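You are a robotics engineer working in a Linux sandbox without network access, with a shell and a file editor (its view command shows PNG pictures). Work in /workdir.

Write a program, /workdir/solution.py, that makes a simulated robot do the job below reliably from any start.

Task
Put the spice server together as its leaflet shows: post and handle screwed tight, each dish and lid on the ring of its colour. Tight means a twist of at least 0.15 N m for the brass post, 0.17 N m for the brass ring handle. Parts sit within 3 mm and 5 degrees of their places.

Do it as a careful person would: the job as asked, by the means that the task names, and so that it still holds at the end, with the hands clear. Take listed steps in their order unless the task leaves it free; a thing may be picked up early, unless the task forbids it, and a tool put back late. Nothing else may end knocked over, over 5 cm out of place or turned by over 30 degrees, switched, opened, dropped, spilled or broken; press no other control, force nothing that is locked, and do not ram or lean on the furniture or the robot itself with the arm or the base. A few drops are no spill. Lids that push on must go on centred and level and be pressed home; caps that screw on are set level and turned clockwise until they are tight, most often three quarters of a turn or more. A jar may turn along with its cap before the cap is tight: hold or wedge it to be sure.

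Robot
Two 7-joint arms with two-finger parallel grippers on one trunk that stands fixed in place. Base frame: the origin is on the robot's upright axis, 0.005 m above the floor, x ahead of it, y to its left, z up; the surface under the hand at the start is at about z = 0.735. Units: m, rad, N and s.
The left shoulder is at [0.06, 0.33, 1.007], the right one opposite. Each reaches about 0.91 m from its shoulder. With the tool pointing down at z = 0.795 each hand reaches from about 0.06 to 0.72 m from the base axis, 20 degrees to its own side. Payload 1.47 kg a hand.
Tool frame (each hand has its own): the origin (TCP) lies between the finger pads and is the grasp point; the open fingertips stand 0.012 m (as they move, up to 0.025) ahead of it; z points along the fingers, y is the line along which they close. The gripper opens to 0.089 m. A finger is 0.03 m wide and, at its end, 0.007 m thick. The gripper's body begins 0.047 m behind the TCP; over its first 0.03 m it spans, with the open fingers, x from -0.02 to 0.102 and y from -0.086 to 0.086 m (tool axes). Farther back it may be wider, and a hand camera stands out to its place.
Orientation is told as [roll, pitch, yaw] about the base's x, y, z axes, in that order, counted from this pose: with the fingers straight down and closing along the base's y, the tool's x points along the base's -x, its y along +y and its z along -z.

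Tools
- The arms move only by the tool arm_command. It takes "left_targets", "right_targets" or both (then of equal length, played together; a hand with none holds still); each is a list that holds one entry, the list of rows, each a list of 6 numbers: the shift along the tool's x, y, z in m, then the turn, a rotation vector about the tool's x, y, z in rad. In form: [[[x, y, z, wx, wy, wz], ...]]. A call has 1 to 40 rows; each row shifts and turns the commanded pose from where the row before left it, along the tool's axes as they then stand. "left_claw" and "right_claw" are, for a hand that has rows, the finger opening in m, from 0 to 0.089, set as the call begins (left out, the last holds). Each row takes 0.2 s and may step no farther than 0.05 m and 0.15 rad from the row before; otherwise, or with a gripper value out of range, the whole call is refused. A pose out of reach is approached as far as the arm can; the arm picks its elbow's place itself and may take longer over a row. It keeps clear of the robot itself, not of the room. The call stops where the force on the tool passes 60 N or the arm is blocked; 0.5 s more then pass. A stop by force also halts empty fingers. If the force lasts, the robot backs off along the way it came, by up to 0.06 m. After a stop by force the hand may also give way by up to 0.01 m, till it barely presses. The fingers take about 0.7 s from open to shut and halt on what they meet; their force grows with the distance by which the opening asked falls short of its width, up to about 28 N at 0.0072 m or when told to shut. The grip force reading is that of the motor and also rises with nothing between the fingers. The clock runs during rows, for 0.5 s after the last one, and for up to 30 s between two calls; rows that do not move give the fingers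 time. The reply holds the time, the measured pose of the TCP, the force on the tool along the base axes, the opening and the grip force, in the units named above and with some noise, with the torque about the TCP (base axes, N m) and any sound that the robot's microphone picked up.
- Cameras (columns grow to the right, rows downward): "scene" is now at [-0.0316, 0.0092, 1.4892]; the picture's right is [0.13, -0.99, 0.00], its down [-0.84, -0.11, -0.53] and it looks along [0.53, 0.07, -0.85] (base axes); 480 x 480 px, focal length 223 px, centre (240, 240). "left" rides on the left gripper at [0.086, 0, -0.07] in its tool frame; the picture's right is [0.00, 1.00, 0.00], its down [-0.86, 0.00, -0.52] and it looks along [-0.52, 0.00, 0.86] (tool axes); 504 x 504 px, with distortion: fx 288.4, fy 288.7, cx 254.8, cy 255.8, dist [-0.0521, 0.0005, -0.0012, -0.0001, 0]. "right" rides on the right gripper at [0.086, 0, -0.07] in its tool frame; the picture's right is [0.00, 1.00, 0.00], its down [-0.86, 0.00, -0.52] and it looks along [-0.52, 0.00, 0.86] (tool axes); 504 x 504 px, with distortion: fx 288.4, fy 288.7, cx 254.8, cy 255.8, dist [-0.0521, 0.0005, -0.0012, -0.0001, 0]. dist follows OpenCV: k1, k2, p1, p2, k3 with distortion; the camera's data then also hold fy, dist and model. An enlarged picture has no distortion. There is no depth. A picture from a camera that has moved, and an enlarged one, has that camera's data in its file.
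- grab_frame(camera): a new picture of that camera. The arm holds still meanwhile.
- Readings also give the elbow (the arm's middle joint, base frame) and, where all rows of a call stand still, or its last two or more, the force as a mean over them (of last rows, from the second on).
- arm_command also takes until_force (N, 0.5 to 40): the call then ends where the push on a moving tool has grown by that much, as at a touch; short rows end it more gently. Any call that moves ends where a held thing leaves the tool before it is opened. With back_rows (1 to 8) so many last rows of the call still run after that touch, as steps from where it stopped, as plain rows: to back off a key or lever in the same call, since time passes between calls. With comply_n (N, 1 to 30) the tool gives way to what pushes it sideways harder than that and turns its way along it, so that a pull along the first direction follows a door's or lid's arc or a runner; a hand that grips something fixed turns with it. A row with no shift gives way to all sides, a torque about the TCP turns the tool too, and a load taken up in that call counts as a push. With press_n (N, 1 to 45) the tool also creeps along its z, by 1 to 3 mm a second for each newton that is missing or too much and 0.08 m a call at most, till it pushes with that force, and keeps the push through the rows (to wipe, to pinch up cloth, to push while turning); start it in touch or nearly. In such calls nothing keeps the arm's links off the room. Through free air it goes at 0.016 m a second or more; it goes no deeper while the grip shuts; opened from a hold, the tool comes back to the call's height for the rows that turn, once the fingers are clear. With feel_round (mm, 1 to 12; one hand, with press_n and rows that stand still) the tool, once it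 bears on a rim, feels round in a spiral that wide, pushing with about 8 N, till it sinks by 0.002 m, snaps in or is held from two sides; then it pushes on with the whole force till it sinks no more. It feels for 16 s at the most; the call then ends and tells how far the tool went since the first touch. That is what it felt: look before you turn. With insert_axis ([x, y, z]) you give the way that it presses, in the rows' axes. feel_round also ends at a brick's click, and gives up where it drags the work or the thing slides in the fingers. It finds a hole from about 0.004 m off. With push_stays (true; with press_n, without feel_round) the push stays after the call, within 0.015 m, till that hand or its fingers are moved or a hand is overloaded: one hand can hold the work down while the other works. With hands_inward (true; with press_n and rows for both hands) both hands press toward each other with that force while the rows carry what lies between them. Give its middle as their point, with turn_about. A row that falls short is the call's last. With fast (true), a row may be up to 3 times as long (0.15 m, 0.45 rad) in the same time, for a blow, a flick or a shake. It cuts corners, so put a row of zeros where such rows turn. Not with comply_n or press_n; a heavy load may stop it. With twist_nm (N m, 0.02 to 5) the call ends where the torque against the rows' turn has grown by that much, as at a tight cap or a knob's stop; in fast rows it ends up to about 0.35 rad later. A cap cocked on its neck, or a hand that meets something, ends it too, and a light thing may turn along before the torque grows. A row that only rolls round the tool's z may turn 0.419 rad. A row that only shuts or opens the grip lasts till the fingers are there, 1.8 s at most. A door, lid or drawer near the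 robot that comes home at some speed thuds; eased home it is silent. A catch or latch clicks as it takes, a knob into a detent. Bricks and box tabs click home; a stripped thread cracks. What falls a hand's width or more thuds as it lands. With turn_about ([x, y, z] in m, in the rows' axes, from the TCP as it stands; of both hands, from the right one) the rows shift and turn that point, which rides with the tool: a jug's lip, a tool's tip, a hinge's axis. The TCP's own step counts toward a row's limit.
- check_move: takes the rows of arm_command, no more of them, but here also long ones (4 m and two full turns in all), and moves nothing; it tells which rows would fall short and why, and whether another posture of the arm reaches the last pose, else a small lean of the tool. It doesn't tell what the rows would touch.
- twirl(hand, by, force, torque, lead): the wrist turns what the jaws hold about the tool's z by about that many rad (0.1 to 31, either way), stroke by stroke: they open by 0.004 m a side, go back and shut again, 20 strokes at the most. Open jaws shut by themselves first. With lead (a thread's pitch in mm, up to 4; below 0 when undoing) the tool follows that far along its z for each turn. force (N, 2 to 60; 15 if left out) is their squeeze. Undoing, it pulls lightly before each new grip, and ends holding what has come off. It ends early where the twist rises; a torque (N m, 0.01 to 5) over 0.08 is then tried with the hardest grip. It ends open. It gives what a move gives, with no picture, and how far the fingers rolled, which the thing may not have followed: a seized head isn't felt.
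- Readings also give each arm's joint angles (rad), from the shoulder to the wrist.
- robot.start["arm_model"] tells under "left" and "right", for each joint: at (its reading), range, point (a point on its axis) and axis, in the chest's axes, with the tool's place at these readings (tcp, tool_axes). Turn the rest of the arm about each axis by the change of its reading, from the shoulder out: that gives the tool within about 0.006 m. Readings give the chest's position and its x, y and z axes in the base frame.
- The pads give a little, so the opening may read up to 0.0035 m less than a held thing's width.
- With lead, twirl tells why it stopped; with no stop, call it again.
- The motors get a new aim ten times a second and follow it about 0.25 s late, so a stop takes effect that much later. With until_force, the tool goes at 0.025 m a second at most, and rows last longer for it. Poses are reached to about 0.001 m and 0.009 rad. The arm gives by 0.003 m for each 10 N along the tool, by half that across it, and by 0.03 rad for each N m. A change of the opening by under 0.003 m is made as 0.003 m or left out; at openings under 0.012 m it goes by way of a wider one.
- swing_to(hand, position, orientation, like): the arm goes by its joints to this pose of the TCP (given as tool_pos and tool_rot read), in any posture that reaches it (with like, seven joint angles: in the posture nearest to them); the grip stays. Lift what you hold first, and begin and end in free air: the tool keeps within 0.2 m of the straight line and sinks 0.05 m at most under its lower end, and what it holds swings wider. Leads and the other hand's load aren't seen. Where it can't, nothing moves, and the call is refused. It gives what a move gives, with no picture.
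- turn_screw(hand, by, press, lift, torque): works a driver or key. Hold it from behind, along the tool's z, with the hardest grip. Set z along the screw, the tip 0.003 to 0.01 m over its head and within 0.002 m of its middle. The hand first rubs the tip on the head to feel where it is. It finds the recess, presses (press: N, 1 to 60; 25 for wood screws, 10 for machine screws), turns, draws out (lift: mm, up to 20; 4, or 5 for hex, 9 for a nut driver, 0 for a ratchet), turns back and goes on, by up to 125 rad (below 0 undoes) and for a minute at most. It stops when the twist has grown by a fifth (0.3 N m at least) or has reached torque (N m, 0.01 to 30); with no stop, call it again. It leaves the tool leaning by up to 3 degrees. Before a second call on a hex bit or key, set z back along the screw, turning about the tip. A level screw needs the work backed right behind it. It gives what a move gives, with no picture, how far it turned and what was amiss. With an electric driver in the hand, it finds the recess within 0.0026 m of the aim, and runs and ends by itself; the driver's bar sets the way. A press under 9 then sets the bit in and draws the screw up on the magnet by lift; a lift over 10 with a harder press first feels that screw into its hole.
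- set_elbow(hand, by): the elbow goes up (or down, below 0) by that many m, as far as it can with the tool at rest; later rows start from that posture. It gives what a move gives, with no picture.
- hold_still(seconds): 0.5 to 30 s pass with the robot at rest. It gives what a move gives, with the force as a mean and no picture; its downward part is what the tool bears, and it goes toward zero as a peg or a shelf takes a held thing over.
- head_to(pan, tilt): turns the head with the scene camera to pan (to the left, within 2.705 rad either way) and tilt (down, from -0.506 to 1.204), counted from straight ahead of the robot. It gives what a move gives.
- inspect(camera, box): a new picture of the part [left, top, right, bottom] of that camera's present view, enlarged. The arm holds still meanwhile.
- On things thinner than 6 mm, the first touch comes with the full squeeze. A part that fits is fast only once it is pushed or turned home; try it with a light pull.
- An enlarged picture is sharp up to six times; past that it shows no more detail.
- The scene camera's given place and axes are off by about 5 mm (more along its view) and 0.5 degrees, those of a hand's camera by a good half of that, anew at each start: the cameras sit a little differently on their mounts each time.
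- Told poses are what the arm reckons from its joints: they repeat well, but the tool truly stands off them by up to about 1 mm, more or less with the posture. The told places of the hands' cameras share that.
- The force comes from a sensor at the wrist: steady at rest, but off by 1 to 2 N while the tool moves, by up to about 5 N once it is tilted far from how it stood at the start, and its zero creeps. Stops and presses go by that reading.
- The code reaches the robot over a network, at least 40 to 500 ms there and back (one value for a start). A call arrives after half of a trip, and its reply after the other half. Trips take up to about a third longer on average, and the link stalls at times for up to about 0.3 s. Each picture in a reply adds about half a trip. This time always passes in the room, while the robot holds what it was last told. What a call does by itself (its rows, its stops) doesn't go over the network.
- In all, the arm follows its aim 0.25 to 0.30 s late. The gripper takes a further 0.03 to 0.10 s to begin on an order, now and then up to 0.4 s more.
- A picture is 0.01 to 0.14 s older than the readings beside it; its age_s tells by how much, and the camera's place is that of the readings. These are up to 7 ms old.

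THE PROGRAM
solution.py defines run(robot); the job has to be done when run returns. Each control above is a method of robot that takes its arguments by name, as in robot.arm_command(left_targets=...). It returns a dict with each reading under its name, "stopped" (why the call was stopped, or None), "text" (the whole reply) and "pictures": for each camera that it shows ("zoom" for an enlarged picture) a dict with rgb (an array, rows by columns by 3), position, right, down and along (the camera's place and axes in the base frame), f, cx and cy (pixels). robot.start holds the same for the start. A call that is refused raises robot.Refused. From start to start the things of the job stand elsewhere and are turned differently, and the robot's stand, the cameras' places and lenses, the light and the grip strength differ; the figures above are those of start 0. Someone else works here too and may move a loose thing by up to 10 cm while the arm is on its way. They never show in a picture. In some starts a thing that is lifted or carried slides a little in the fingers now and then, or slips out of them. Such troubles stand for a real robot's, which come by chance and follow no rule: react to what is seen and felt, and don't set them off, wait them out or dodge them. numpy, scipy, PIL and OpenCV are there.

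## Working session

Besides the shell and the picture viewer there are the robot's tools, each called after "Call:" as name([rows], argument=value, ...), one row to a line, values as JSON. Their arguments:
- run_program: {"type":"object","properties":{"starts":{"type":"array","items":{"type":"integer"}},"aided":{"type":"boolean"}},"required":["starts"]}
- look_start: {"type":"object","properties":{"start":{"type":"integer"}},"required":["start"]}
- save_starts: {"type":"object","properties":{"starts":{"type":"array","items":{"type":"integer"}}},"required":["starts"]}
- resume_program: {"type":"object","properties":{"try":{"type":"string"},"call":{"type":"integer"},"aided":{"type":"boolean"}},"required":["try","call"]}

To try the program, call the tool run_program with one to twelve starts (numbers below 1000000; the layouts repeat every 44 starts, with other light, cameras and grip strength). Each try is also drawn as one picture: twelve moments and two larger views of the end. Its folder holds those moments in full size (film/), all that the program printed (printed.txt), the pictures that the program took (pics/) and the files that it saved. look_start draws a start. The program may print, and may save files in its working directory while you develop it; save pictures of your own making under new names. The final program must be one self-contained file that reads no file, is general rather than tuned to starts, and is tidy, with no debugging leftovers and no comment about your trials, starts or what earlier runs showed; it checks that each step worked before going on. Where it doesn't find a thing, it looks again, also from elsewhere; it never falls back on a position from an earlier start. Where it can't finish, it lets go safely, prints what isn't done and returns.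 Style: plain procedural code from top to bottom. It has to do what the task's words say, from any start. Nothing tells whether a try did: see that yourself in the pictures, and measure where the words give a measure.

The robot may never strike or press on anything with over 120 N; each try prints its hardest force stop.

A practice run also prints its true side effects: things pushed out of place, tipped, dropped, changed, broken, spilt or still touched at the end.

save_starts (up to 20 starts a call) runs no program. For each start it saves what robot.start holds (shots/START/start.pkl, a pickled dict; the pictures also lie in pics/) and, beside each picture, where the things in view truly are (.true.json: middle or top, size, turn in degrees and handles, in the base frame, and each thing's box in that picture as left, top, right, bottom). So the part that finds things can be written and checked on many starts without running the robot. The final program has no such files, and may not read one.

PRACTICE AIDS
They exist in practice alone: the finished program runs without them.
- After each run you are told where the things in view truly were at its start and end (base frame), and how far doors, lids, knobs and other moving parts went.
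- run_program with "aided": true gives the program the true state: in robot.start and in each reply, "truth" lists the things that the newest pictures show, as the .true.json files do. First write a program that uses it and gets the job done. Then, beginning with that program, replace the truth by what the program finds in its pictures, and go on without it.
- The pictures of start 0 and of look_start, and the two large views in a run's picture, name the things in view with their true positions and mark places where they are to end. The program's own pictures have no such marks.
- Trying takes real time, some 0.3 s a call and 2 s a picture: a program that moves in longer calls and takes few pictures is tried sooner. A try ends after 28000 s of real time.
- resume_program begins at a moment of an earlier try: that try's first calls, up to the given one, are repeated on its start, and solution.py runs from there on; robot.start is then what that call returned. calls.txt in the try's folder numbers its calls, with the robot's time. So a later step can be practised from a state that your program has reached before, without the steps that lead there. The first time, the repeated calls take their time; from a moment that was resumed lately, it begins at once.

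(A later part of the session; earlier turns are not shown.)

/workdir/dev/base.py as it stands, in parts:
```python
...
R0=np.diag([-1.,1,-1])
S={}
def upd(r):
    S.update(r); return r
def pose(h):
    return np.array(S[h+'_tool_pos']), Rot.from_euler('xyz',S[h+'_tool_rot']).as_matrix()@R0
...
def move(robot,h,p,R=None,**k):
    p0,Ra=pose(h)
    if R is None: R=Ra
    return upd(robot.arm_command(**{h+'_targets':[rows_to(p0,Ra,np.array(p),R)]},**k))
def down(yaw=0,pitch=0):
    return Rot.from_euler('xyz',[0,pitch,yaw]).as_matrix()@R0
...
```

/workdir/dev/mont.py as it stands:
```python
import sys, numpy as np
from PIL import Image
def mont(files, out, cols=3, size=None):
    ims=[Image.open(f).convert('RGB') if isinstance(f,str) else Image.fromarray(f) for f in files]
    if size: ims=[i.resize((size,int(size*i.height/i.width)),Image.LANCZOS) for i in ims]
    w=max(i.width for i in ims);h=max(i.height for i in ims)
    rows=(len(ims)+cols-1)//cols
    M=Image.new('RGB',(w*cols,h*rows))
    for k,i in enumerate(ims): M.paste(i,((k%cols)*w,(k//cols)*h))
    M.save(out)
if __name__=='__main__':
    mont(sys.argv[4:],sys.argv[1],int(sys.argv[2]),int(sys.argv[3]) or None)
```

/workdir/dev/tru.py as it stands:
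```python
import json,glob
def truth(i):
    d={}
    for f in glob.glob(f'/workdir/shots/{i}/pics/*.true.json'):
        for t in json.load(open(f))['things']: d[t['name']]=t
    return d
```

View /workdir/dev/m.png

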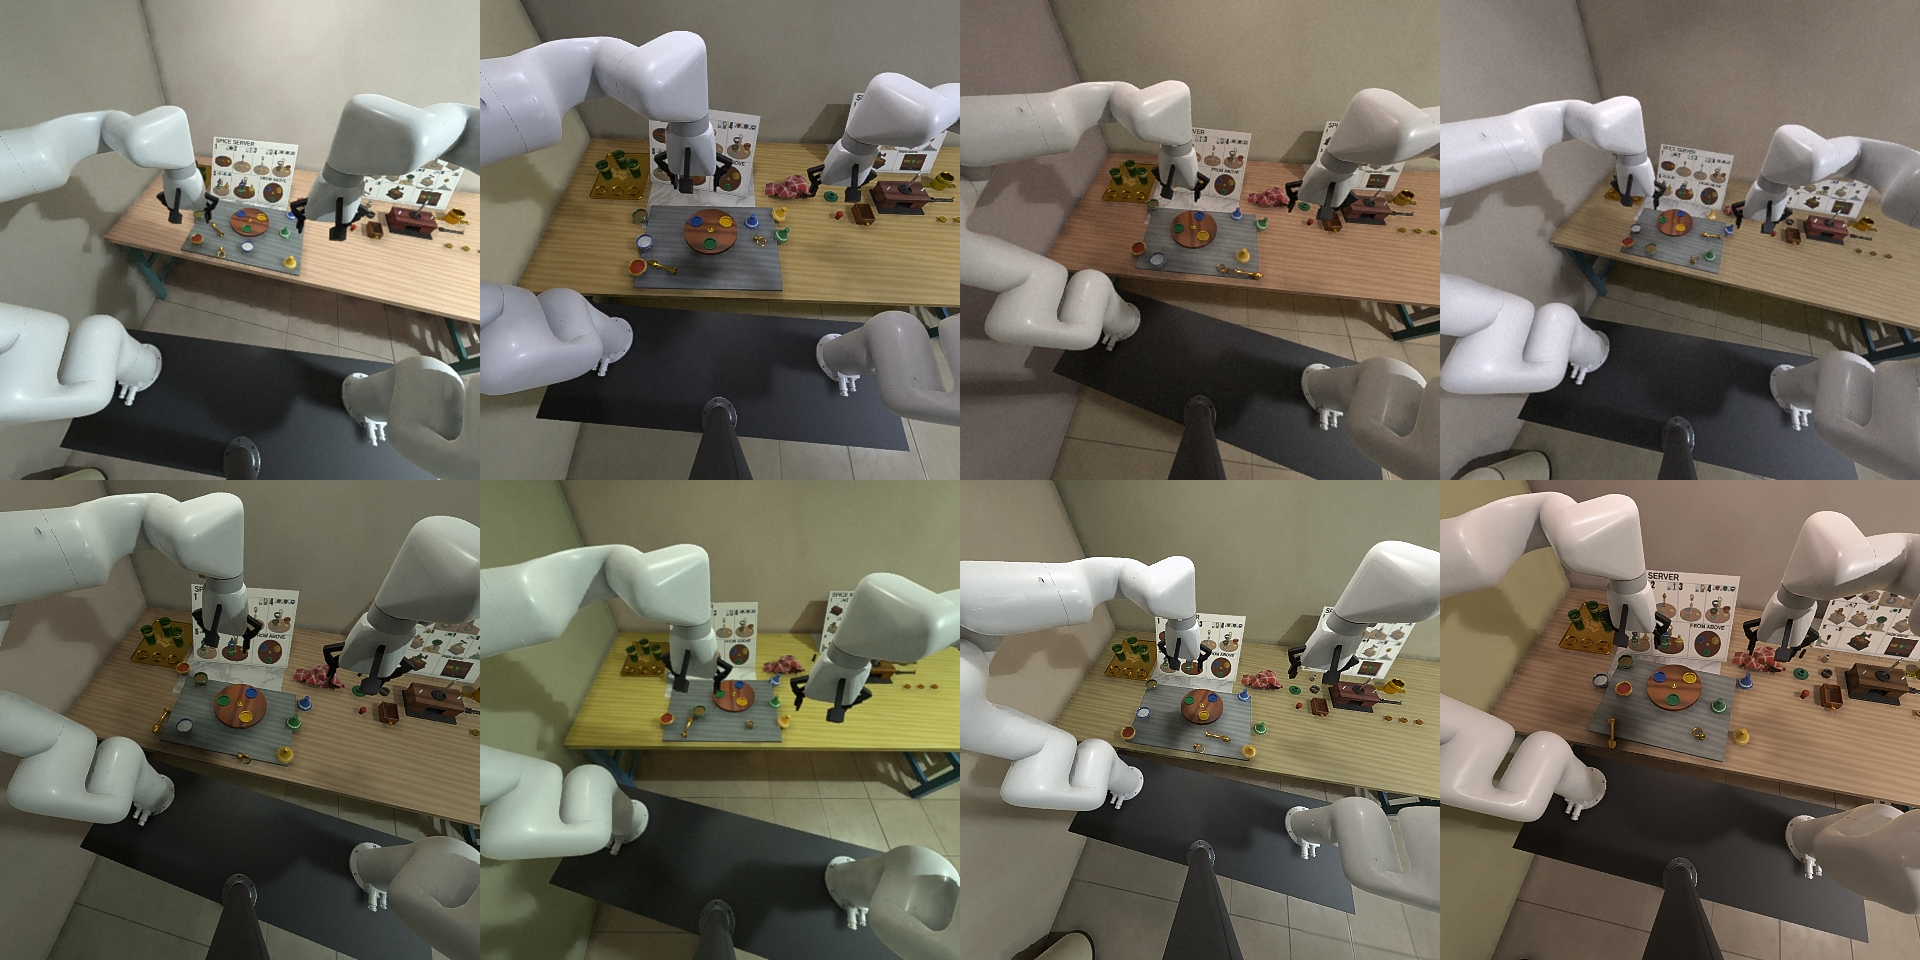

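```bash
cd /workdir
cat > dev/kin.py <<'E'
def spin(axis, angle):
    K = np.cross(np.eye(3), axis)
    a = np.asarray(angle)[..., None, None]
    return np.eye(3) + np.sin(a) * K + (1 - np.cos(a)) * (K @ K)
def forward(m, q):
    n = len(q)
    R = np.tile(np.eye(3), (n, 1, 1)); t = np.tile([0,0,1.007],(n,1)).astype(float)
    pts=[];axs=[]
    for j in range(7):
        a=np.array(m['axis'][j]); a=a/np.linalg.norm(a); c=np.array(m['point'][j])
        pts.append(R@c+t); axs.append(R@a)
        R=R@spin(a,q[:,j]-m['at'][j]); t=pts[-1]-R@c
    return R@np.array(m['tcp'])+t, R@np.array(m['tool_axes']).T, np.stack(pts,1), np.stack(axs,1)
def ik(m,q,p,R,it=30,rest=None):
    q=np.array(q,float); lo,hi=np.array(m['range']).T
    for i in range(it):
        P,Q,pts,axs=forward(m,q)
        e=np.concatenate([p-P,.3*Rot.from_matrix(R@Q.transpose(0,2,1)).as_rotvec()],1)
        J=np.concatenate([np.cross(axs,P[:,None]-pts),.3*axs],2).transpose(0,2,1)
        d=np.zeros_like(q) if rest is None or i>it-6 else .2*(rest-q)*[0,0,1,0,.3,0,0]
        dq=d+(J.transpose(0,2,1)@np.linalg.solve(J@J.transpose(0,2,1)+1e-4*np.eye(6),e[...,None]-J@d[...,None]))[...,0]
        dq*=np.minimum(1,.4/np.abs(dq).max(1,keepdims=True).clip(1e-9))
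        q=np.clip(q+dq,lo+.03,hi-.03)
    return q,np.linalg.norm(e,axis=1)
E
cat dev/base.py dev/kin.py > dev/t.py; cat >> dev/t.py <<'E'
np.set_printoptions(precision=3,suppress=True)
s=pickle.load(open('shots/0/start.pkl','rb')); upd(s)
for h,p1,R1,qq in [('left',[.35,.35,1.05],down(),[0.672, -0.778, -0.508, 2.358, -0.349, 1.501, -2.82]),('right',[.55,-0.03,1.05],down(0,-.35),[1.197, 0.12, -0.616, 1.784, -0.15, 0.972, -2.48])]:
    m=s['arm_model'][h]; p0,Ra=pose(h); q=np.array([m['at']])
    print(forward(m,np.array([qq]))[:2])
    for t in np.linspace(0,1,30):
        q,e=ik(m,q,p0+(p1-p0)*t,Ra@Rot.from_rotvec(Rot.from_matrix(Ra.T@R1).as_rotvec()*t).as_matrix(),3)
    print(q,qq)
E
python3 dev/t.py
```

```text
(array([[0.35 , 0.35 , 1.049]]), array([[[-1.   , -0.001, -0.002],
        [-0.001,  1.   ,  0.   ],
        [ 0.002,  0.   , -1.   ]]]))
[[ 0.678 -0.781 -0.511  2.355 -0.353  1.503 -2.818]] [0.672, -0.778, -0.508, 2.358, -0.349, 1.501, -2.82]
(array([[ 0.55 , -0.031,  1.05 ]]), array([[[-0.939, -0.   ,  0.343],
        [ 0.   ,  1.   ,  0.   ],
        [-0.343,  0.   , -0.939]]]))
[[ 1.229  0.124 -0.649  1.784 -0.144  0.971 -2.482]] [1.197, 0.12, -0.616, 1.784, -0.15, 0.972, -2.48]
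```

```bash
cd /workdir; cat >> dev/kin.py <<'E'
CAM=np.array([.086,0,-.07]); AL=np.array([-.5167,0,.8562])
def solve(robot,h,p,R):
    m=robot.start['arm_model'][h]; q0=np.array(S[h+'_joint angles'])
    seeds=np.tile(q0,(5,1)); seeds[1:,6]=[-2.4,-.8,.8,2.4]
    q,e=ik(m,seeds,np.array(p),R,60,rest=np.zeros(7))
    k=np.argmin(e*1000+np.abs(q-q0).sum(1))
    return q[k],e[k]
def swing(robot,h,p,R):
    q,e=solve(robot,h,p,R)
    t=S['time_s']
    try:
        upd(robot.swing_to(hand=h,position=[float(x) for x in p],orientation=Rot.from_matrix(R@R0).as_euler('xyz').tolist(),like=q.tolist()))
    except robot.Refused as x:
        print('refused',x,e); return False
    P,Q=pose(h)
    print('swing %.1fs'%(S['time_s']-t),np.round(q,2),np.round(np.array(S[h+'_joint angles'])-q,2),np.round((P-p)*1e3,1),np.round(Rot.from_matrix(Q@R.T).magnitude(),3),S['stopped'])
    return True
def view(robot,h,P,d,yaw,pitch,r):
    R=down(yaw,pitch); p=np.array(P)-R@(CAM+d*AL)
    if not swing(robot,h,p,R): return
    upd(robot.hold_still(seconds=.5))
    w=int(min(250,max(42,288*r/d)))
    c=robot.inspect(camera=h,box=[254-w,254-w,254+w,254+w])['pictures']['zoom']
    c['tool']=pose(h); c['hand']=h; c['q']=S[h+'_joint angles']; c['width']=S[h+'_width']
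    return c
E
cat dev/base.py dev/kin.py > solution.py; cat >> solution.py <<'E'
def run(robot):
    upd(robot.start)
    T={t['name']:t for t in robot.start['truth']}
    D=[]
    move(robot,'right',[.35,-.4,1.1])
    C=T['round cedar stand']['centre']
    def v(h,n,*a):
        c=view(robot,h,T[n]['centre'],*a)
        if c: c['name']=n; D.append(c)
    for a in [(.3,0,0),(.22,1.5,0),(.3,3.1,0),(.25,3.1,.545),(.35,4.3,.3),(.2,4.7,0)]:
        v('left','round cedar stand',*a,.12)
    v('left','round cedar stand',.2,4.7,-.5,.12)
    v('left','round cedar stand',.2,4.7,-.5,.02)
    move(robot,'left',pose('left')[0]+[0,0,.1])
    for n,r in [('brass post',.065),('brass ring handle',.035),('blue salt dish',.04),('yellow paprika dish',.04)]:
        for a in [(.17,3.1,.545),(.19,1.6,-.1),(.19,4.7,-.1),(.19,3.1,-.1)]:
            v('left',n,*a,r)
            move(robot,'left',pose('left')[0]+[0,0,.08])
    swing(robot,'left',[.35,.4,1.1],down(2))
    for a in [(.19,-1.6,0),(.19,3.1,.545),(.19,1.6,-.1),(.2,1.6,-.55)]:
        v('right','small green cone lid',*a,.04)
        move(robot,'right',pose('right')[0]+[0,0,.08])
    for w in (.089,.06,.03,0):
        upd(robot.arm_command(right_targets=[[[0]*6]*4],right_claw=w))
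        c=robot.inspect(camera='right',box=[0,0,504,504])['pictures']['zoom']
        c['tool']=pose('right'); c['hand']='right'; c['width']=S['right_width']; c['name']='fingers'; D.append(c)
    pickle.dump(D,open('views.pkl','wb'))
E
```

```text
(no output)
```

Call:
run_program(starts=[53], aided=true)

```text
start 53: the program ran to its end; ended at 133 s after 111 calls; force stops 0; side effects: none; picture: runs/007_start53/film.png
truly, at the start (base frame, m): round cedar stand middle [0.506, 0.144, 0.77], turned 102.0 degrees; blue salt dish middle [0.3, 0.391, 0.758], turned 124.0 degrees; small blue cone lid middle [0.619, -0.06, 0.78], turned 37.0 degrees; green cumin dish middle [0.554, 0.372, 0.769], turned -5.0 degrees; small green cone lid middle [0.504, -0.107, 0.78], turned -109.0 degrees; yellow paprika dish middle [0.32, 0.241, 0.769], turned -157.0 degrees; small yellow cone lid middle [0.398, -0.107, 0.78], turned -64.0 degrees; brass post middle [0.564, 0.007, 0.767], turned 140.0 degrees; brass ring handle middle [0.294, 0.039, 0.762], turned -51.0 degrees; grey wooden board middle [0.441, 0.111, 0.749], turned -81.0 degrees; spice server leaflet middle [0.758, 0.192, 0.876], turned -88.0 degrees; crank knob middle [0.624, -0.341, 0.76], turned -84.0 degrees; red napkin middle [0.73, -0.153, 0.768], its own corners [[0.767, -0.056, 0.744], [0.704, -0.126, 0.743], [0.729, -0.267, 0.743], [0.779, -0.107, 0.743]], 17% lying open
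truly, at the end (base frame, m): round cedar stand middle [0.506, 0.144, 0.77], turned 102.0 degrees; blue salt dish middle [0.3, 0.391, 0.758], turned 124.0 degrees; small blue cone lid middle [0.619, -0.06, 0.78], turned 37.0 degrees; green cumin dish middle [0.554, 0.372, 0.769], turned -5.0 degrees; small green cone lid middle [0.504, -0.107, 0.78], turned -109.0 degrees; yellow paprika dish middle [0.32, 0.241, 0.769], turned -157.0 degrees; small yellow cone lid middle [0.398, -0.107, 0.78], turned -64.0 degrees; brass post middle [0.564, 0.007, 0.767], turned 140.0 degrees; brass ring handle middle [0.294, 0.039, 0.762], turned -51.0 degrees; crank knob middle [0.624, -0.341, 0.76], turned -84.0 degrees; red napkin middle [0.73, -0.153, 0.768], its own corners [[0.767, -0.056, 0.744], [0.704, -0.126, 0.743], [0.729, -0.267, 0.743], [0.779, -0.107, 0.743]], 17% lying open; mill drawer middle [0.636, -0.435, 0.76], turned -84.0 degrees; grey wooden board middle [0.441, 0.111, 0.749], turned -81.0 degrees; spindle sleeve middle [0.822, -0.318, 0.764], turned -84.0 degrees
 ] 0.003 None
swing 2.5s [ 0.76  0.33 -0.15  2.17 -0.95  0.3   1.46] [-0.03 -0.    0.03 -0.   -0.02  0.01  0.01] [-0.1  0.1 -0.5] 0.004 None
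swing 3.1s [ 0.64  0.63 -0.02  1.47 -0.08  1.11 -0.88] [-0.02  0.    0.02 -0.   -0.01  0.    0.01] [ 0.3  0.5 -0.3] 0.002 None
swing 4.1s [0.5  0.47 0.02 1.75 0.1  0.88 2.01] [ 0.03  0.   -0.03  0.    0.01  0.   -0.01] [-0.4 -0.2 -0.8] 0.003 None
swing 2.5s [0.53 0.68 0.01 1.38 0.05 1.17 0.48] [-0.01  0.    0.01 -0.   -0.01 -0.    0.01] [ 0.5 -0.5 -0.5] 0.003 None
swing 2.5s [ 0.97 -0.21  0.17  2.79 -1.03  0.53  2.  ] [-0.01  0.    0.02  0.   -0.   -0.    0.  ] [-0.1  0.  -0.5] 0.004 None
swing 3.3s [ 0.96 -0.03 -0.    2.41 -0.07  0.84 -0.54] [ 0.04  0.   -0.04  0.   -0.    0.    0.  ] [ 0.2 -0.1 -0.1] 0.003 None
swing 3.9s [ 0.84 -0.24 -0.01  2.67  0.11  0.63  2.3 ] [-0.08  0.    0.08 -0.    0.03  0.   -0.02] [-0.3 -0.1 -0.3] 0.003 None
swing 2.7s [ 0.82 -0.04  0.    2.44  0.1   0.82  0.71] [ 0.03 -0.   -0.03 -0.   -0.    0.    0.01] [ 0.6 -0.1  0.4] 0.002 None
refused it found no way there; nothing moved 0.2112857567809764
swing 3.4s [-0.11 -0.66  0.02  2.98 -0.12  0.82 -1.55] [ 0.02 -0.   -0.03  0.   -0.02 -0.    0.01] [-0.1  0.4 -0.1] 0.004 None
swing 3.8s [-0.37 -0.56 -0.03  2.91  0.1   0.84  1.09] [-0.01  0.    0.01  0.    0.01 -0.   -0.01] [-0.3 -0.1 -0.4] 0.002 None
swing 2.3s [-0.22 -0.44  0.01  2.81 -0.03  0.87 -0.23] [ 0.01  0.   -0.01 -0.   -0.01  0.    0.01] [-0.2  0.2 -0.3] 0.004 None
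refused it found no way there; nothing moved 0.18744845606078192
swing 1.7s [ 0.43 -0.45  0.02  2.8  -0.1   0.85 -1.02] [-0.  0.  0. -0.  0. -0. -0.] [ 0.4 -0.4  0.1] 0.002 None
swing 3.9s [ 0.22 -0.58 -0.03  2.9   0.11  0.81  1.67] [-0.02 -0.    0.03  0.    0.02  0.   -0.01] [-0.3  0.1  0.1] 0.002 None
swing 2.5s [ 0.29 -0.36  0.    2.71  0.03  0.88  0.23] [ 0.   -0.    0.    0.   -0.   -0.    0.01] [-0.3 -0.2 -0.2] 0.006 None
swing 2.6s [-0.19 -0.6  -0.03  2.2  -0.02  1.54 -1.36] [-0.  0.  0. -0.  0.  0. -0.] [-0.4  0.2 -0.1] 0.006 None
swing 2.8s [ 0.49  0.22 -0.    2.05  0.    0.87 -1.06] [ 0.03  0.   -0.03 -0.    0.01  0.   -0.01] [ 0.5  0.7 -0.1] 0.002 None
swing 4.5s [ 0.5  -0.03  0.01  2.53 -1.04  0.32  1.51] [ 0.09  0.   -0.09 -0.   -0.    0.01  0.  ] [-0.1 -0.6 -0.3] 0.003 None
swing 1.7s [0.39 0.16 0.01 2.15 0.13 0.8  1.85] [ 0.07  0.   -0.07  0.    0.02 -0.   -0.01] [ 0.6 -0.7 -0.2] 0.007 None
swing 1.6s [0.1  0.16 0.04 2.25 0.77 0.83 1.12] [ 0.02  0.   -0.03 -0.    0.    0.01 -0.  ] [ 0.2 -0.6  0.1] 0.003 None
```

```bash
cd /workdir; python3 -c "
import sys,pickle,os,cv2; sys.path.insert(0,'dev')
from mont import *
from tru import *
D=pickle.load(open('runs/007_start53/views.pkl','rb'))
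ims=[]
for i,c in enumerate(D):
    im=c['rgb'].copy(); cv2.putText(im,str(i),(5,30),0,1,(255,255,255),2); ims.append(im)
mont(ims,'dev/m.png',6,330)
for i in sorted(map(int,os.listdir('shots'))):
    print(*[(i,n,t['tilt'],t['centre']) for n,t in truth(i).items() if ('dish' in n or 'lid' in n) and t['tilt']>22],end='')
"
```

```text
(7, 'green cumin dish', 64, [0.696, 0.285, 0.771])(9, 'blue salt dish', 63, [0.302, 0.38, 0.765])(15, 'green cumin dish', 30, [0.535, 0.418, 0.761])(27, 'green cumin dish', 64, [0.63, 0.223, 0.757])(33, 'small blue cone lid', 25, [0.686, -0.155, 0.782]) (33, 'green cumin dish', 64, [0.535, 0.416, 0.771])(35, 'green cumin dish', 28, [0.521, 0.408, 0.77])(40, 'yellow paprika dish', 64, [0.591, 0.391, 0.765])(43, 'blue salt dish', 64, [0.754, 0.426, 0.764])(51, 'green cumin dish', 63, [0.695, 0.282, 0.771])(71, 'green cumin dish', 63, [0.626, 0.22, 0.757])(77, 'green cumin dish', 64, [0.535, 0.413, 0.771])(84, 'yellow paprika dish', 64, [0.589, 0.389, 0.765])(87, 'blue salt dish', 64, [0.755, 0.422, 0.764])(95, 'green cumin dish', 64, [0.696, 0.285, 0.771])(131, 'blue salt dish', 64, [0.754, 0.422, 0.764])(139, 'green cumin dish', 63, [0.696, 0.285, 0.771])
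```

View /workdir/dev/m.png

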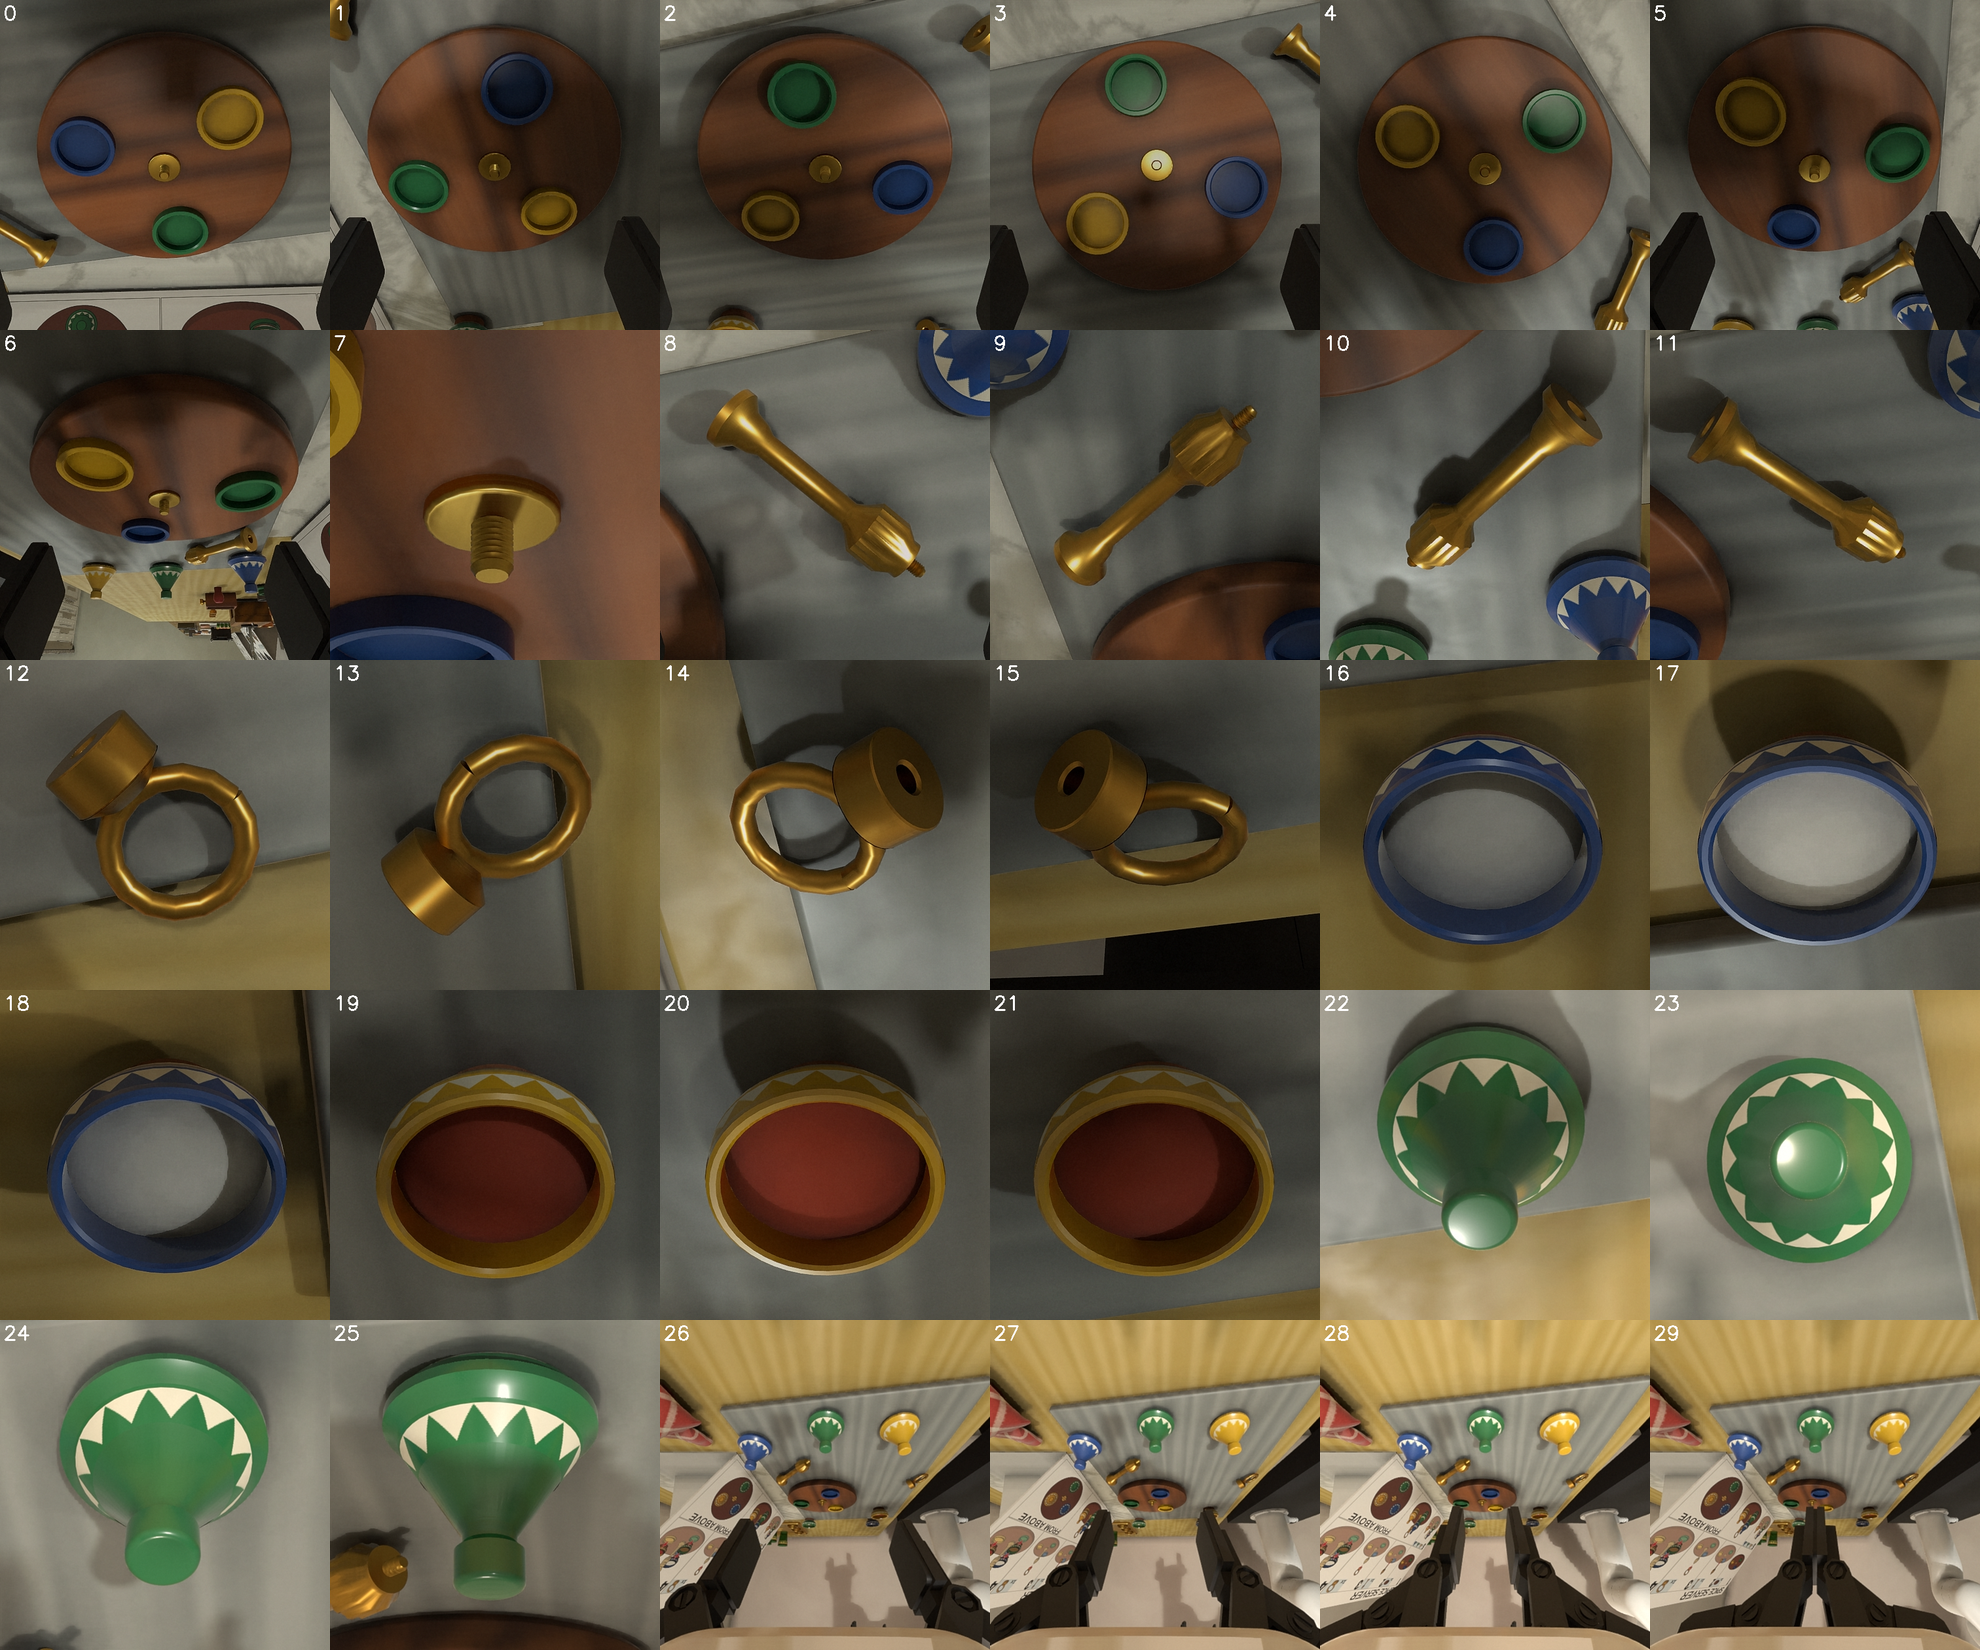

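```bash
cd /workdir; cat > dev/meas.py <<'E'
import numpy as np, cv2, pickle, json
from scipy.spatial.transform import Rotation as Rot
from scipy.optimize import least_squares
from mont import *
np.set_printoptions(precision=2,suppress=True,linewidth=150)
D=pickle.load(open('../runs/007_start53/views.pkl','rb'))
def axes(c):
    A=np.array([c['right'],c['down'],c['along']]).T
    u,_,v=np.linalg.svd(A); return u@v
for i in (0,1,2,8,22,23,26):
    c=D[i]; p,R=c['tool']; print(i,R.T@(c['position']-p)*1e3,np.degrees(Rot.from_matrix(R.T@axes(c)).as_euler('xyz')),c['f'],c['cx'],c['cy'])
# side views: resample on the plane through the axis
def side(c,o,a,zr,rr,k=8):
    A=axes(c); v=c['position']-o; x=np.cross(a,v); x/=np.linalg.norm(x)
    Z,Rr=np.meshgrid(np.arange(zr[0]*k,zr[1]*k)/k,np.arange(-rr*k,rr*k)/k)
    P=o+(Z[...,None]*a+Rr[...,None]*x)*1e-3*.925
    d=(P-c['position'])@A; uv=d[...,:2]/d[...,2:]*c['f']+[c['cx']-.5,c['cy']-.5]
    im=cv2.remap(c['rgb'],uv.astype('f4'),None,cv2.INTER_CUBIC)
    im=(255*(im/255.)**.7).astype('u1')
    for z in range(zr[0],zr[1],5):
        for r in range(-rr,rr,5): cv2.circle(im,((z-zr[0])*k,(r+rr)*k),1,(0,255,255),-1)
        cv2.putText(im,str(z),((z-zr[0])*k-8,12),0,.4,(255,255,255))
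    return im
def ray(c,uv):
    uv=np.array(uv)*504/330
    return axes(c)@[(uv[0]-c['cx'])/c['f'],(uv[1]-c['cy'])/c['f'],1]
def onz(c,uv,z):
    r=ray(c,uv); return c['position']+r*(z-c['position'][2])/r[2]
a=onz(D[8],(728-660,411-330),.7545+.0112); b=onz(D[8],(922-660,574-330),.7545+.0133); print(a*1e3,b*1e3,np.linalg.norm(a-b))
i1=side(D[8],a,(b-a)/np.linalg.norm(b-a),(-5,115),20,12)
a=onz(D[12],(87,746-660),.7545+.0107); b=onz(D[12],(232,900-660),.7545+.000); print(a*1e3,b*1e3,np.linalg.norm(a-b))
i2=side(D[12],a,(b-a)/np.linalg.norm(b-a),(-5,60),25,12)
mont([i1,i2],'m.png',1)
E
cd dev; python3 meas.py
```

```text
0 [ 86.    0.  -70.2] [-31.24   0.01  89.95] 620.7 253.7 255.4
1 [ 85.87  -0.05 -70.17] [-31.06  -0.05  89.98] 447.4 253.2 254.2
2 [ 85.7   -0.25 -70.03] [-31.13  -0.02  89.93] 620.7 253.7 255.4
8 [ 85.8   -0.22 -70.11] [-31.08  -0.08  89.89] 650.1 253.7 255.6
22 [ 86.11  -1.09 -69.9 ] [-31.16   0.01  89.89] 1205.2 255.2 259.2
23 [ 86.47  -1.01 -69.55] [-31.11  -0.04  89.88] 1205.2 255.2 259.2
26 [ 86.11  -0.74 -70.02] [-31.1   -0.    89.94] 260.5 254.9 254.7
[600.    45.42 765.7 ] [531.71 -29.34 767.8 ] 0.10127467320848792
[311.9   55.07 765.2 ] [277.78  25.43 754.5 ] 0.04644268800258599
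```

View /workdir/dev/m.png

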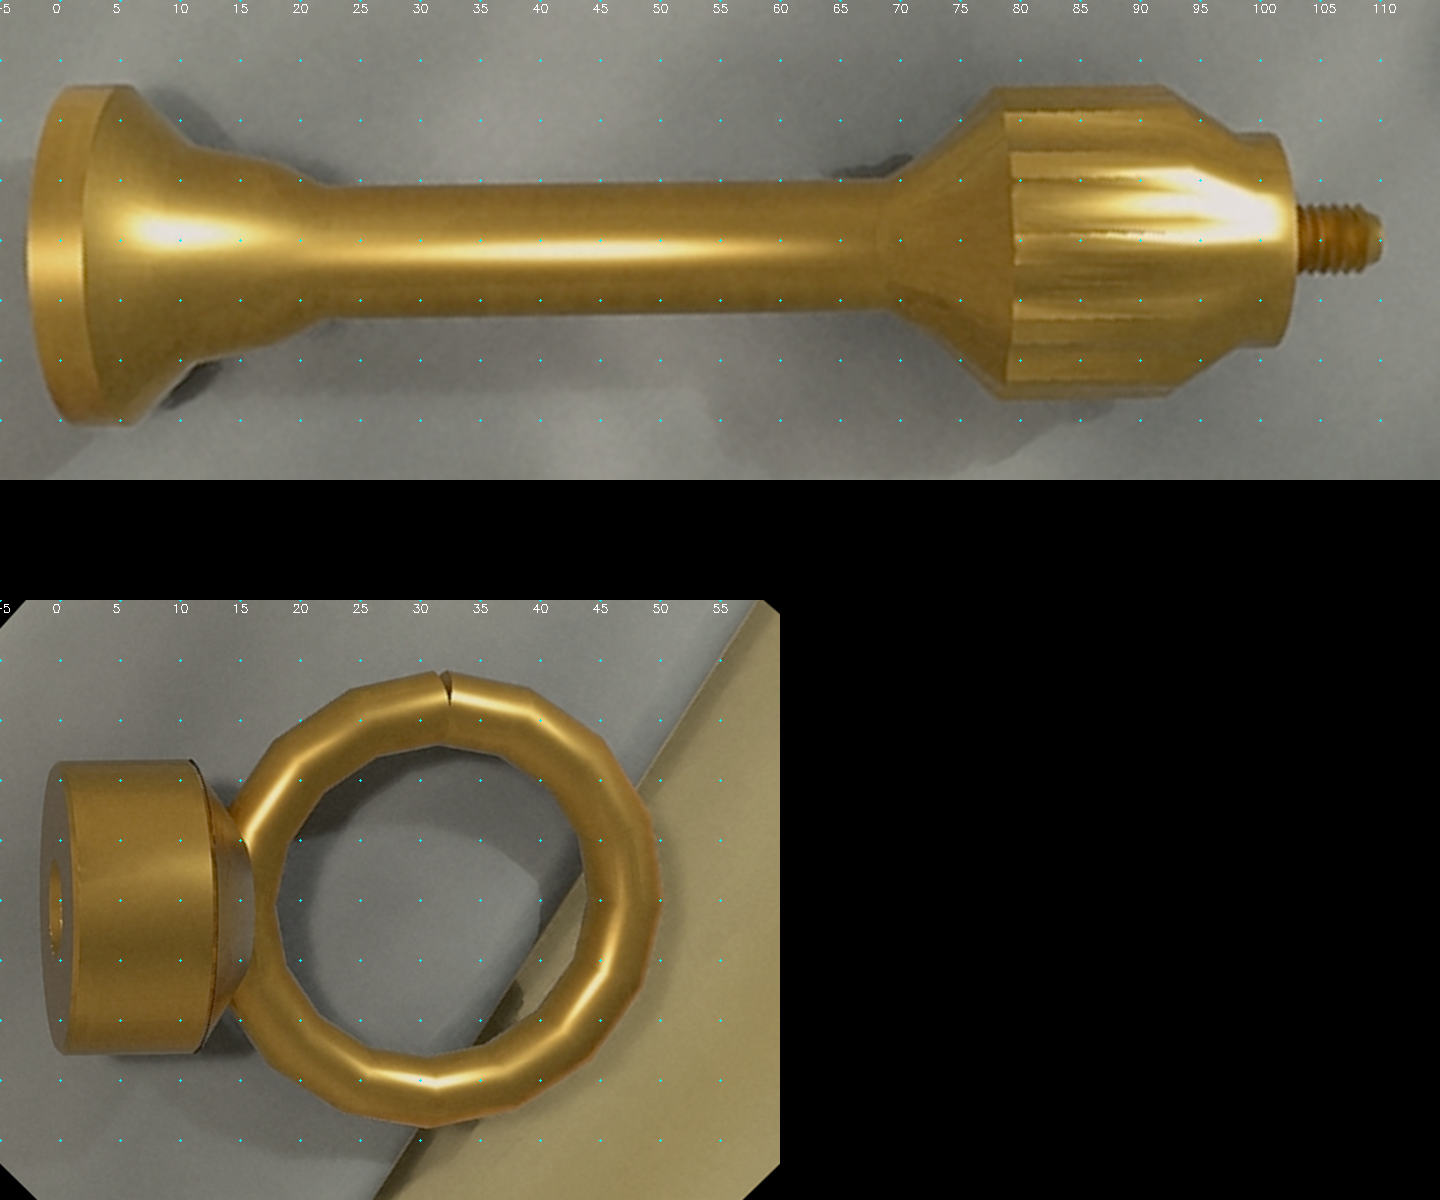

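```bash
cd /workdir; mkdir -p src; cat > src/a_head.py <<'E'
"""Puts the spice server together: post, handle, dishes and lids, in the leaflet's order.

Every part is a turned shape. The program fits those shapes to the edges in the hand cameras'
pictures, plans each grip with a model of the arms, and measures every result before it goes on.
"""
import cv2
import numpy as np
from scipy import ndimage
from scipy.spatial.transform import Rotation

HANDS = ('left', 'right')
COLOURS = ('yellow', 'green', 'blue')
UP = np.array([0.0, 0.0, 1.0])
FINGERS_DOWN = np.diag([-1.0, 1.0, -1.0])

now = {}      # the robot's latest readings
world = {}    # what has been measured of the place: size of the set, heights, board, leaflet
parts = {}    # name -> part, for everything whose place is known


class Trouble(Exception):
    """A step did not work."""


# ---------------------------------------------------------------- geometry

def unit(v):
    v = np.asarray(v, float)
    return v / np.maximum(np.linalg.norm(v, axis=-1, keepdims=True), 1e-12)


def length(v):
    return np.linalg.norm(v, axis=-1)


def spin(axis, angle):
    """Rotation matrix, or matrices, about a unit axis."""
    k = np.cross(np.eye(3), axis)
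    angle = np.asarray(angle, float)[..., None, None]
    return np.eye(3) + np.sin(angle) * k + (1 - np.cos(angle)) * (k @ k)


def turn_of(vector):
    return Rotation.from_rotvec(vector).as_matrix()


def vector_of(turn):
    return Rotation.from_matrix(turn).as_rotvec()


def heading(angle):
    return np.array([np.cos(angle), np.sin(angle), 0.0])


def bearing(v):
    return np.arctan2(v[1], v[0])


def leaning(toward, tilt):
    """Axes whose z leans from upright toward a bearing; their x stays level."""
    return spin(UP, toward + np.pi / 2) @ spin([1, 0, 0], tilt)


def tilt_of(part):
    return np.arccos(np.clip(part['R'][2, 2], -1, 1))


def shortest_turn(a, b):
    """The least rotation that takes direction a to direction b."""
    axis = np.cross(a, b)
    return turn_of(unit(axis) * np.arctan2(length(axis), a @ b))


E
cat > src/b_shapes.py <<'E'
# ---------------------------------------------------------------- the parts' shapes

GRID, RIM = 0.25, 6.0    # cell and border of the shapes' distance tables, mm


def lathe(profile, origin=(0, 0, 0), axes=np.eye(3)):
    """A turned body from corners (radius, height, paint of the next face, shows as a line), in mm."""
    corners = np.array([c[:2] for c in profile], float)
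    low = corners[:, 1].min() - RIM
    size = np.ceil((corners.max(0) + [RIM, RIM - low]) / GRID).astype(int)
    cells = np.stack(np.meshgrid(*map(np.arange, size), indexing='ij'), -1) * GRID + [0, low]
    faces = np.diff(corners, axis=0)
    table = np.full(size, np.inf)
    inside = np.zeros(size, bool)
    for a, d in zip(corners, faces):
        along = np.clip((cells - a) @ d / (d @ d), 0, 1)
        table = np.minimum(table, length(cells - a - along[..., None] * d))
        if d[1]:
            spanned = (cells[..., 1] >= a[1]) != (cells[..., 1] >= a[1] + d[1])
            inside ^= spanned & (cells[..., 0] < a[0] + (cells[..., 1] - a[1]) * d[0] / d[1])
    return dict(corners=corners, normals=unit(faces[:, ::-1] * [1, -1]), low=low,
                table=np.where(inside, -table, table), origin=np.array(origin, float), axes=axes,
                paints=[c[2] for c in profile], lines=[c[3] for c in profile])


def shape_distance(kind, points):
    """Distance in mm from points in a part's own frame to its surface; below 0 inside."""
    least = np.inf
    for body in SHAPES[kind]:
        local = (points - body['origin']) @ body['axes']
        r, z = np.hypot(local[..., 0], local[..., 1]) / GRID, (local[..., 2] - body['low']) / GRID
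        i = np.minimum(r + 0.5, body['table'].shape[0] - 1).astype(int)
        j = np.clip(z + 0.5, 0, body['table'].shape[1] - 1).astype(int)
        beyond = np.maximum(np.hypot(r - i, z - j) - 1, 0)
        least = np.minimum(least, body['table'][i, j] + 0.9 * GRID * beyond)
    return least


def to_world(part, points):
    return part['p'] + world['mm'] * np.asarray(points, float) @ part['R'].T


def to_part(part, points):
    return (points - part['p']) @ part['R'] / world['mm']


def distance_to(part, points):
    return shape_distance(part['kind'], to_part(part, points)) * world['mm']


def rays_hit(kind, points, directions):
    """Which rays, given in a part's own frame, run into it."""
    hit = np.zeros(len(points), bool)
    live = np.arange(len(points))
    gone = np.full(len(points), 0.5)
    for _ in range(40):
        gap = shape_distance(kind, points[live] + gone[:, None] * directions[live])
        hit[live[gap < 0]] = True
        gone = gone + np.maximum(gap, 0.9)
        more = (gap >= 0) & (gone < 220)
        live, gone = live[more], gone[more]
        if not len(live):
            break
    return hit


def body_edges(body, eye, spacing):
    """Where a turned body shows edges: rows of radius, height, angle, normal, outline?, limb?, face."""
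    corners, normals = body['corners'], body['normals']
    reach, toward = np.hypot(eye[0], eye[1]) + 1e-9, bearing(eye)
    found = []
    for i, (a, b, n) in enumerate(zip(corners, corners[1:], normals)):
        count = int(length(b - a) / spacing + 0.7)
        if count and abs(n[0]) > 0.01:
            r, z = (a + np.outer(np.arange(count) + 0.5, b - a) / count).T
            cos = (n[0] * r + n[1] * (z - eye[2])) / (n[0] * reach)
            r, z, angle = r[abs(cos) < 1], z[abs(cos) < 1], np.arccos(cos[abs(cos) < 1])
            found += [np.broadcast_arrays(r, z, toward + s * angle, *n, 1, 1, i) for s in (1, -1)]
        if a[0] > 0:
            angle = np.linspace(0, 2 * np.pi, max(10, int(2 * np.pi * min(a[0], 45) / spacing)), endpoint=False)
            facing = [m[0] * (reach * np.cos(angle - toward) - a[0]) + m[1] * (eye[2] - a[1]) > 0
                      for m in (normals[i - 1], n)]
            outline = facing[0] != facing[1]
            keep = outline | (facing[0] & bool(body['lines'][i]))
            face = np.where(facing[1], i, (i - 1) % len(normals))
            found.append(np.broadcast_arrays(*a, angle[keep], *unit(normals[i - 1] + n), outline[keep], 0, face[keep]))
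    return np.concatenate(found, axis=1)


def shape_edges(kind, eye, spacing=2.0):
    """The edges of a part as seen from an eye, all in the part's own frame."""
    pieces = []
    for k, body in enumerate(SHAPES[kind]):
        r, z, angle, out, up, outline, limb, face = body_edges(body, (eye - body['origin']) @ body['axes'], spacing)
        radial = np.stack([np.cos(angle), np.sin(angle), 0 * angle], 1) @ body['axes'].T
        axis = body['axes'][:, 2]
        normal = out[:, None] * radial + up[:, None] * axis
        around = np.cross(axis, radial)
        pieces.append((body['origin'] + r[:, None] * radial + z[:, None] * axis, normal,
                       np.where(limb[:, None] > 0, np.cross(normal, around), around), outline > 0,
                       np.array(body['paints'])[face.astype(int)]))
    point, normal, tangent, outline, paint = map(np.concatenate, zip(*pieces))
    sight = unit(eye - point)
    across = unit(np.cross(tangent, sight))
    across *= np.where(np.sum(across * normal, 1) < 0, -1, 1)[:, None]
    seen = ~rays_hit(kind, point + 0.3 * normal, sight)
    if kind != 'stand':
        outline &= ~rays_hit(kind, point + 1.0 * across + 20 * sight, -sight)
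    return dict(point=point[seen], across=across[seen], outer=outline[seen], paint=paint[seen])


E
cat > dev/shapes0.py <<'E'
PROF=dict(
post=[(0,0,'brass',0),(14,0,'brass',1),(14,5,'brass',0),(9,10,'brass',0),(8,16,'brass',0),(5.5,21,'brass',0),(5.5,68,'brass',0),(7.5,71,'brass',0),(13,77,'brass',0),(13,90,'brass',0),(9,96,'brass',0),(9,99,'brass',1),(3,99,'brass',0),(3,106,'brass',0),(2,107,'brass',0),(0,107,'brass',0)],
collar=[(0,8,'brass',0),(3.8,8,'brass',0),(3.8,0,'brass',1),(12,0,'brass',1),(12,12,'brass',1),(5,16,'brass',0),(0,16,'brass',0)],
dish=[(0,0,'clay',0),(18,0,'clay',1),(18,8,'glaze',1),(24,13,'glaze',0),(27.5,20,'glaze',0),(28.8,28,'glaze',0),(29,31,'glaze',0),(28,32,'glaze',0),(26,32,'glaze',1),(25,24,'spice',1),(0,24,'spice',0)],
lid=[(0,0,'glaze',0),(24.5,0,'glaze',0),(24.5,4,'glaze',0),(29,4,'glaze',0),(29,7,'glaze',0),(24,13,'glaze',1),(17,25,'glaze',0),(7,42,'glaze',0),(8.5,44,'glaze',0),(8.5,52.5,'glaze',0),(7,54,'glaze',0),(0,54,'glaze',0)],
disc=[(0,0,'cedar',0),(98,0,'cedar',0),(100,2,'cedar',0),(100,16,'cedar',0),(98,18,'cedar',0),(0,18,'cedar',0)],
stud=[(0,18,'brass',0),(12,18,'brass',1),(12,21,'brass',0),(3,21,'brass',0),(3,33,'brass',0),(2,34,'brass',1),(0,34,'brass',0)],
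ring=[(0,18,'glaze',0),(23.5,18,'glaze',1),(23.5,26,'glaze',0),(19.5,26,'glaze',1),(19.5,19,'glaze',0),(0,19,'glaze',0)],
)
E
cat > dev/meas2.py <<'E'
import pickle,sys,copy
exec(open('../src/a_head.py').read()+open('../src/b_shapes.py').read()); exec(open('shapes0.py').read())
from mont import *
from scipy.optimize import least_squares
np.set_printoptions(precision=2,suppress=True,linewidth=150)
D=pickle.load(open('../runs/007_start53/views.pkl','rb'))
def axes(c):
    A=np.array([c['right'],c['down'],c['along']]).T
    u,_,v=np.linalg.svd(A); return u@v
# feature based hand-eye check on the stand views
sift=cv2.SIFT_create(contrastThreshold=.01)
def proj(c,P,x):
    A=axes(c); d=(P-c['position']-A@x[:3]*1e-3)@(A@turn_of(x[3:6]*1e-3)); return d[...,:2]/d[...,2:]*c['f']+[c['cx']-.5,c['cy']-.5],d[...,2]
def ringpts(c,col):
    h=cv2.cvtColor(cv2.GaussianBlur(c['rgb'],(0,0),.8),cv2.COLOR_RGB2LAB).astype(float)
    m=(h[...,1]<126)&(h[...,2]>126) if col=='g' else h[...,2]<127
    wood=ndimage.binary_fill_holes(ndimage.binary_closing(h[...,1]>134,iterations=2))
    cs,_=cv2.findContours((m&wood).astype('u1'),0,1); return max(cs,key=len)[:,0].astype(float)
if __name__=='__main__':
    import json
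    ims=[]
    for n in ['018','022','025']:
        im=np.array(Image.open(f'../runs/005_start0/pics/{n}_zoom.png').convert('RGB')); c={k:np.array(v) for k,v in json.load(open(f'../runs/005_start0/pics/{n}_zoom.json')).items()}; c['rgb']=im; c['hand']='r0'; D.append(c)
    pickle.dump(D,open('views.pkl','wb'))
    for i in (26,27,28,29):
        c=D[i]; p,R=c['tool']; print(i,R.T@(c['position']-p)*1e3,c['width'])
E
cd dev; python3 meas2.py; ls -l --time-style=full-iso ../runs/007_start53/pics | awk '{print $7}' | sed -n '2p;$p'
```

```text
26 [ 86.11  -0.74 -70.02] 0.0889
27 [ 86.18  -0.64 -69.71] 0.06
28 [ 86.18  -0.64 -69.71] 0.03
29 [ 86.18  -0.64 -69.71] 0.0
00:00:00.000000000
00:00:00.000000000
```

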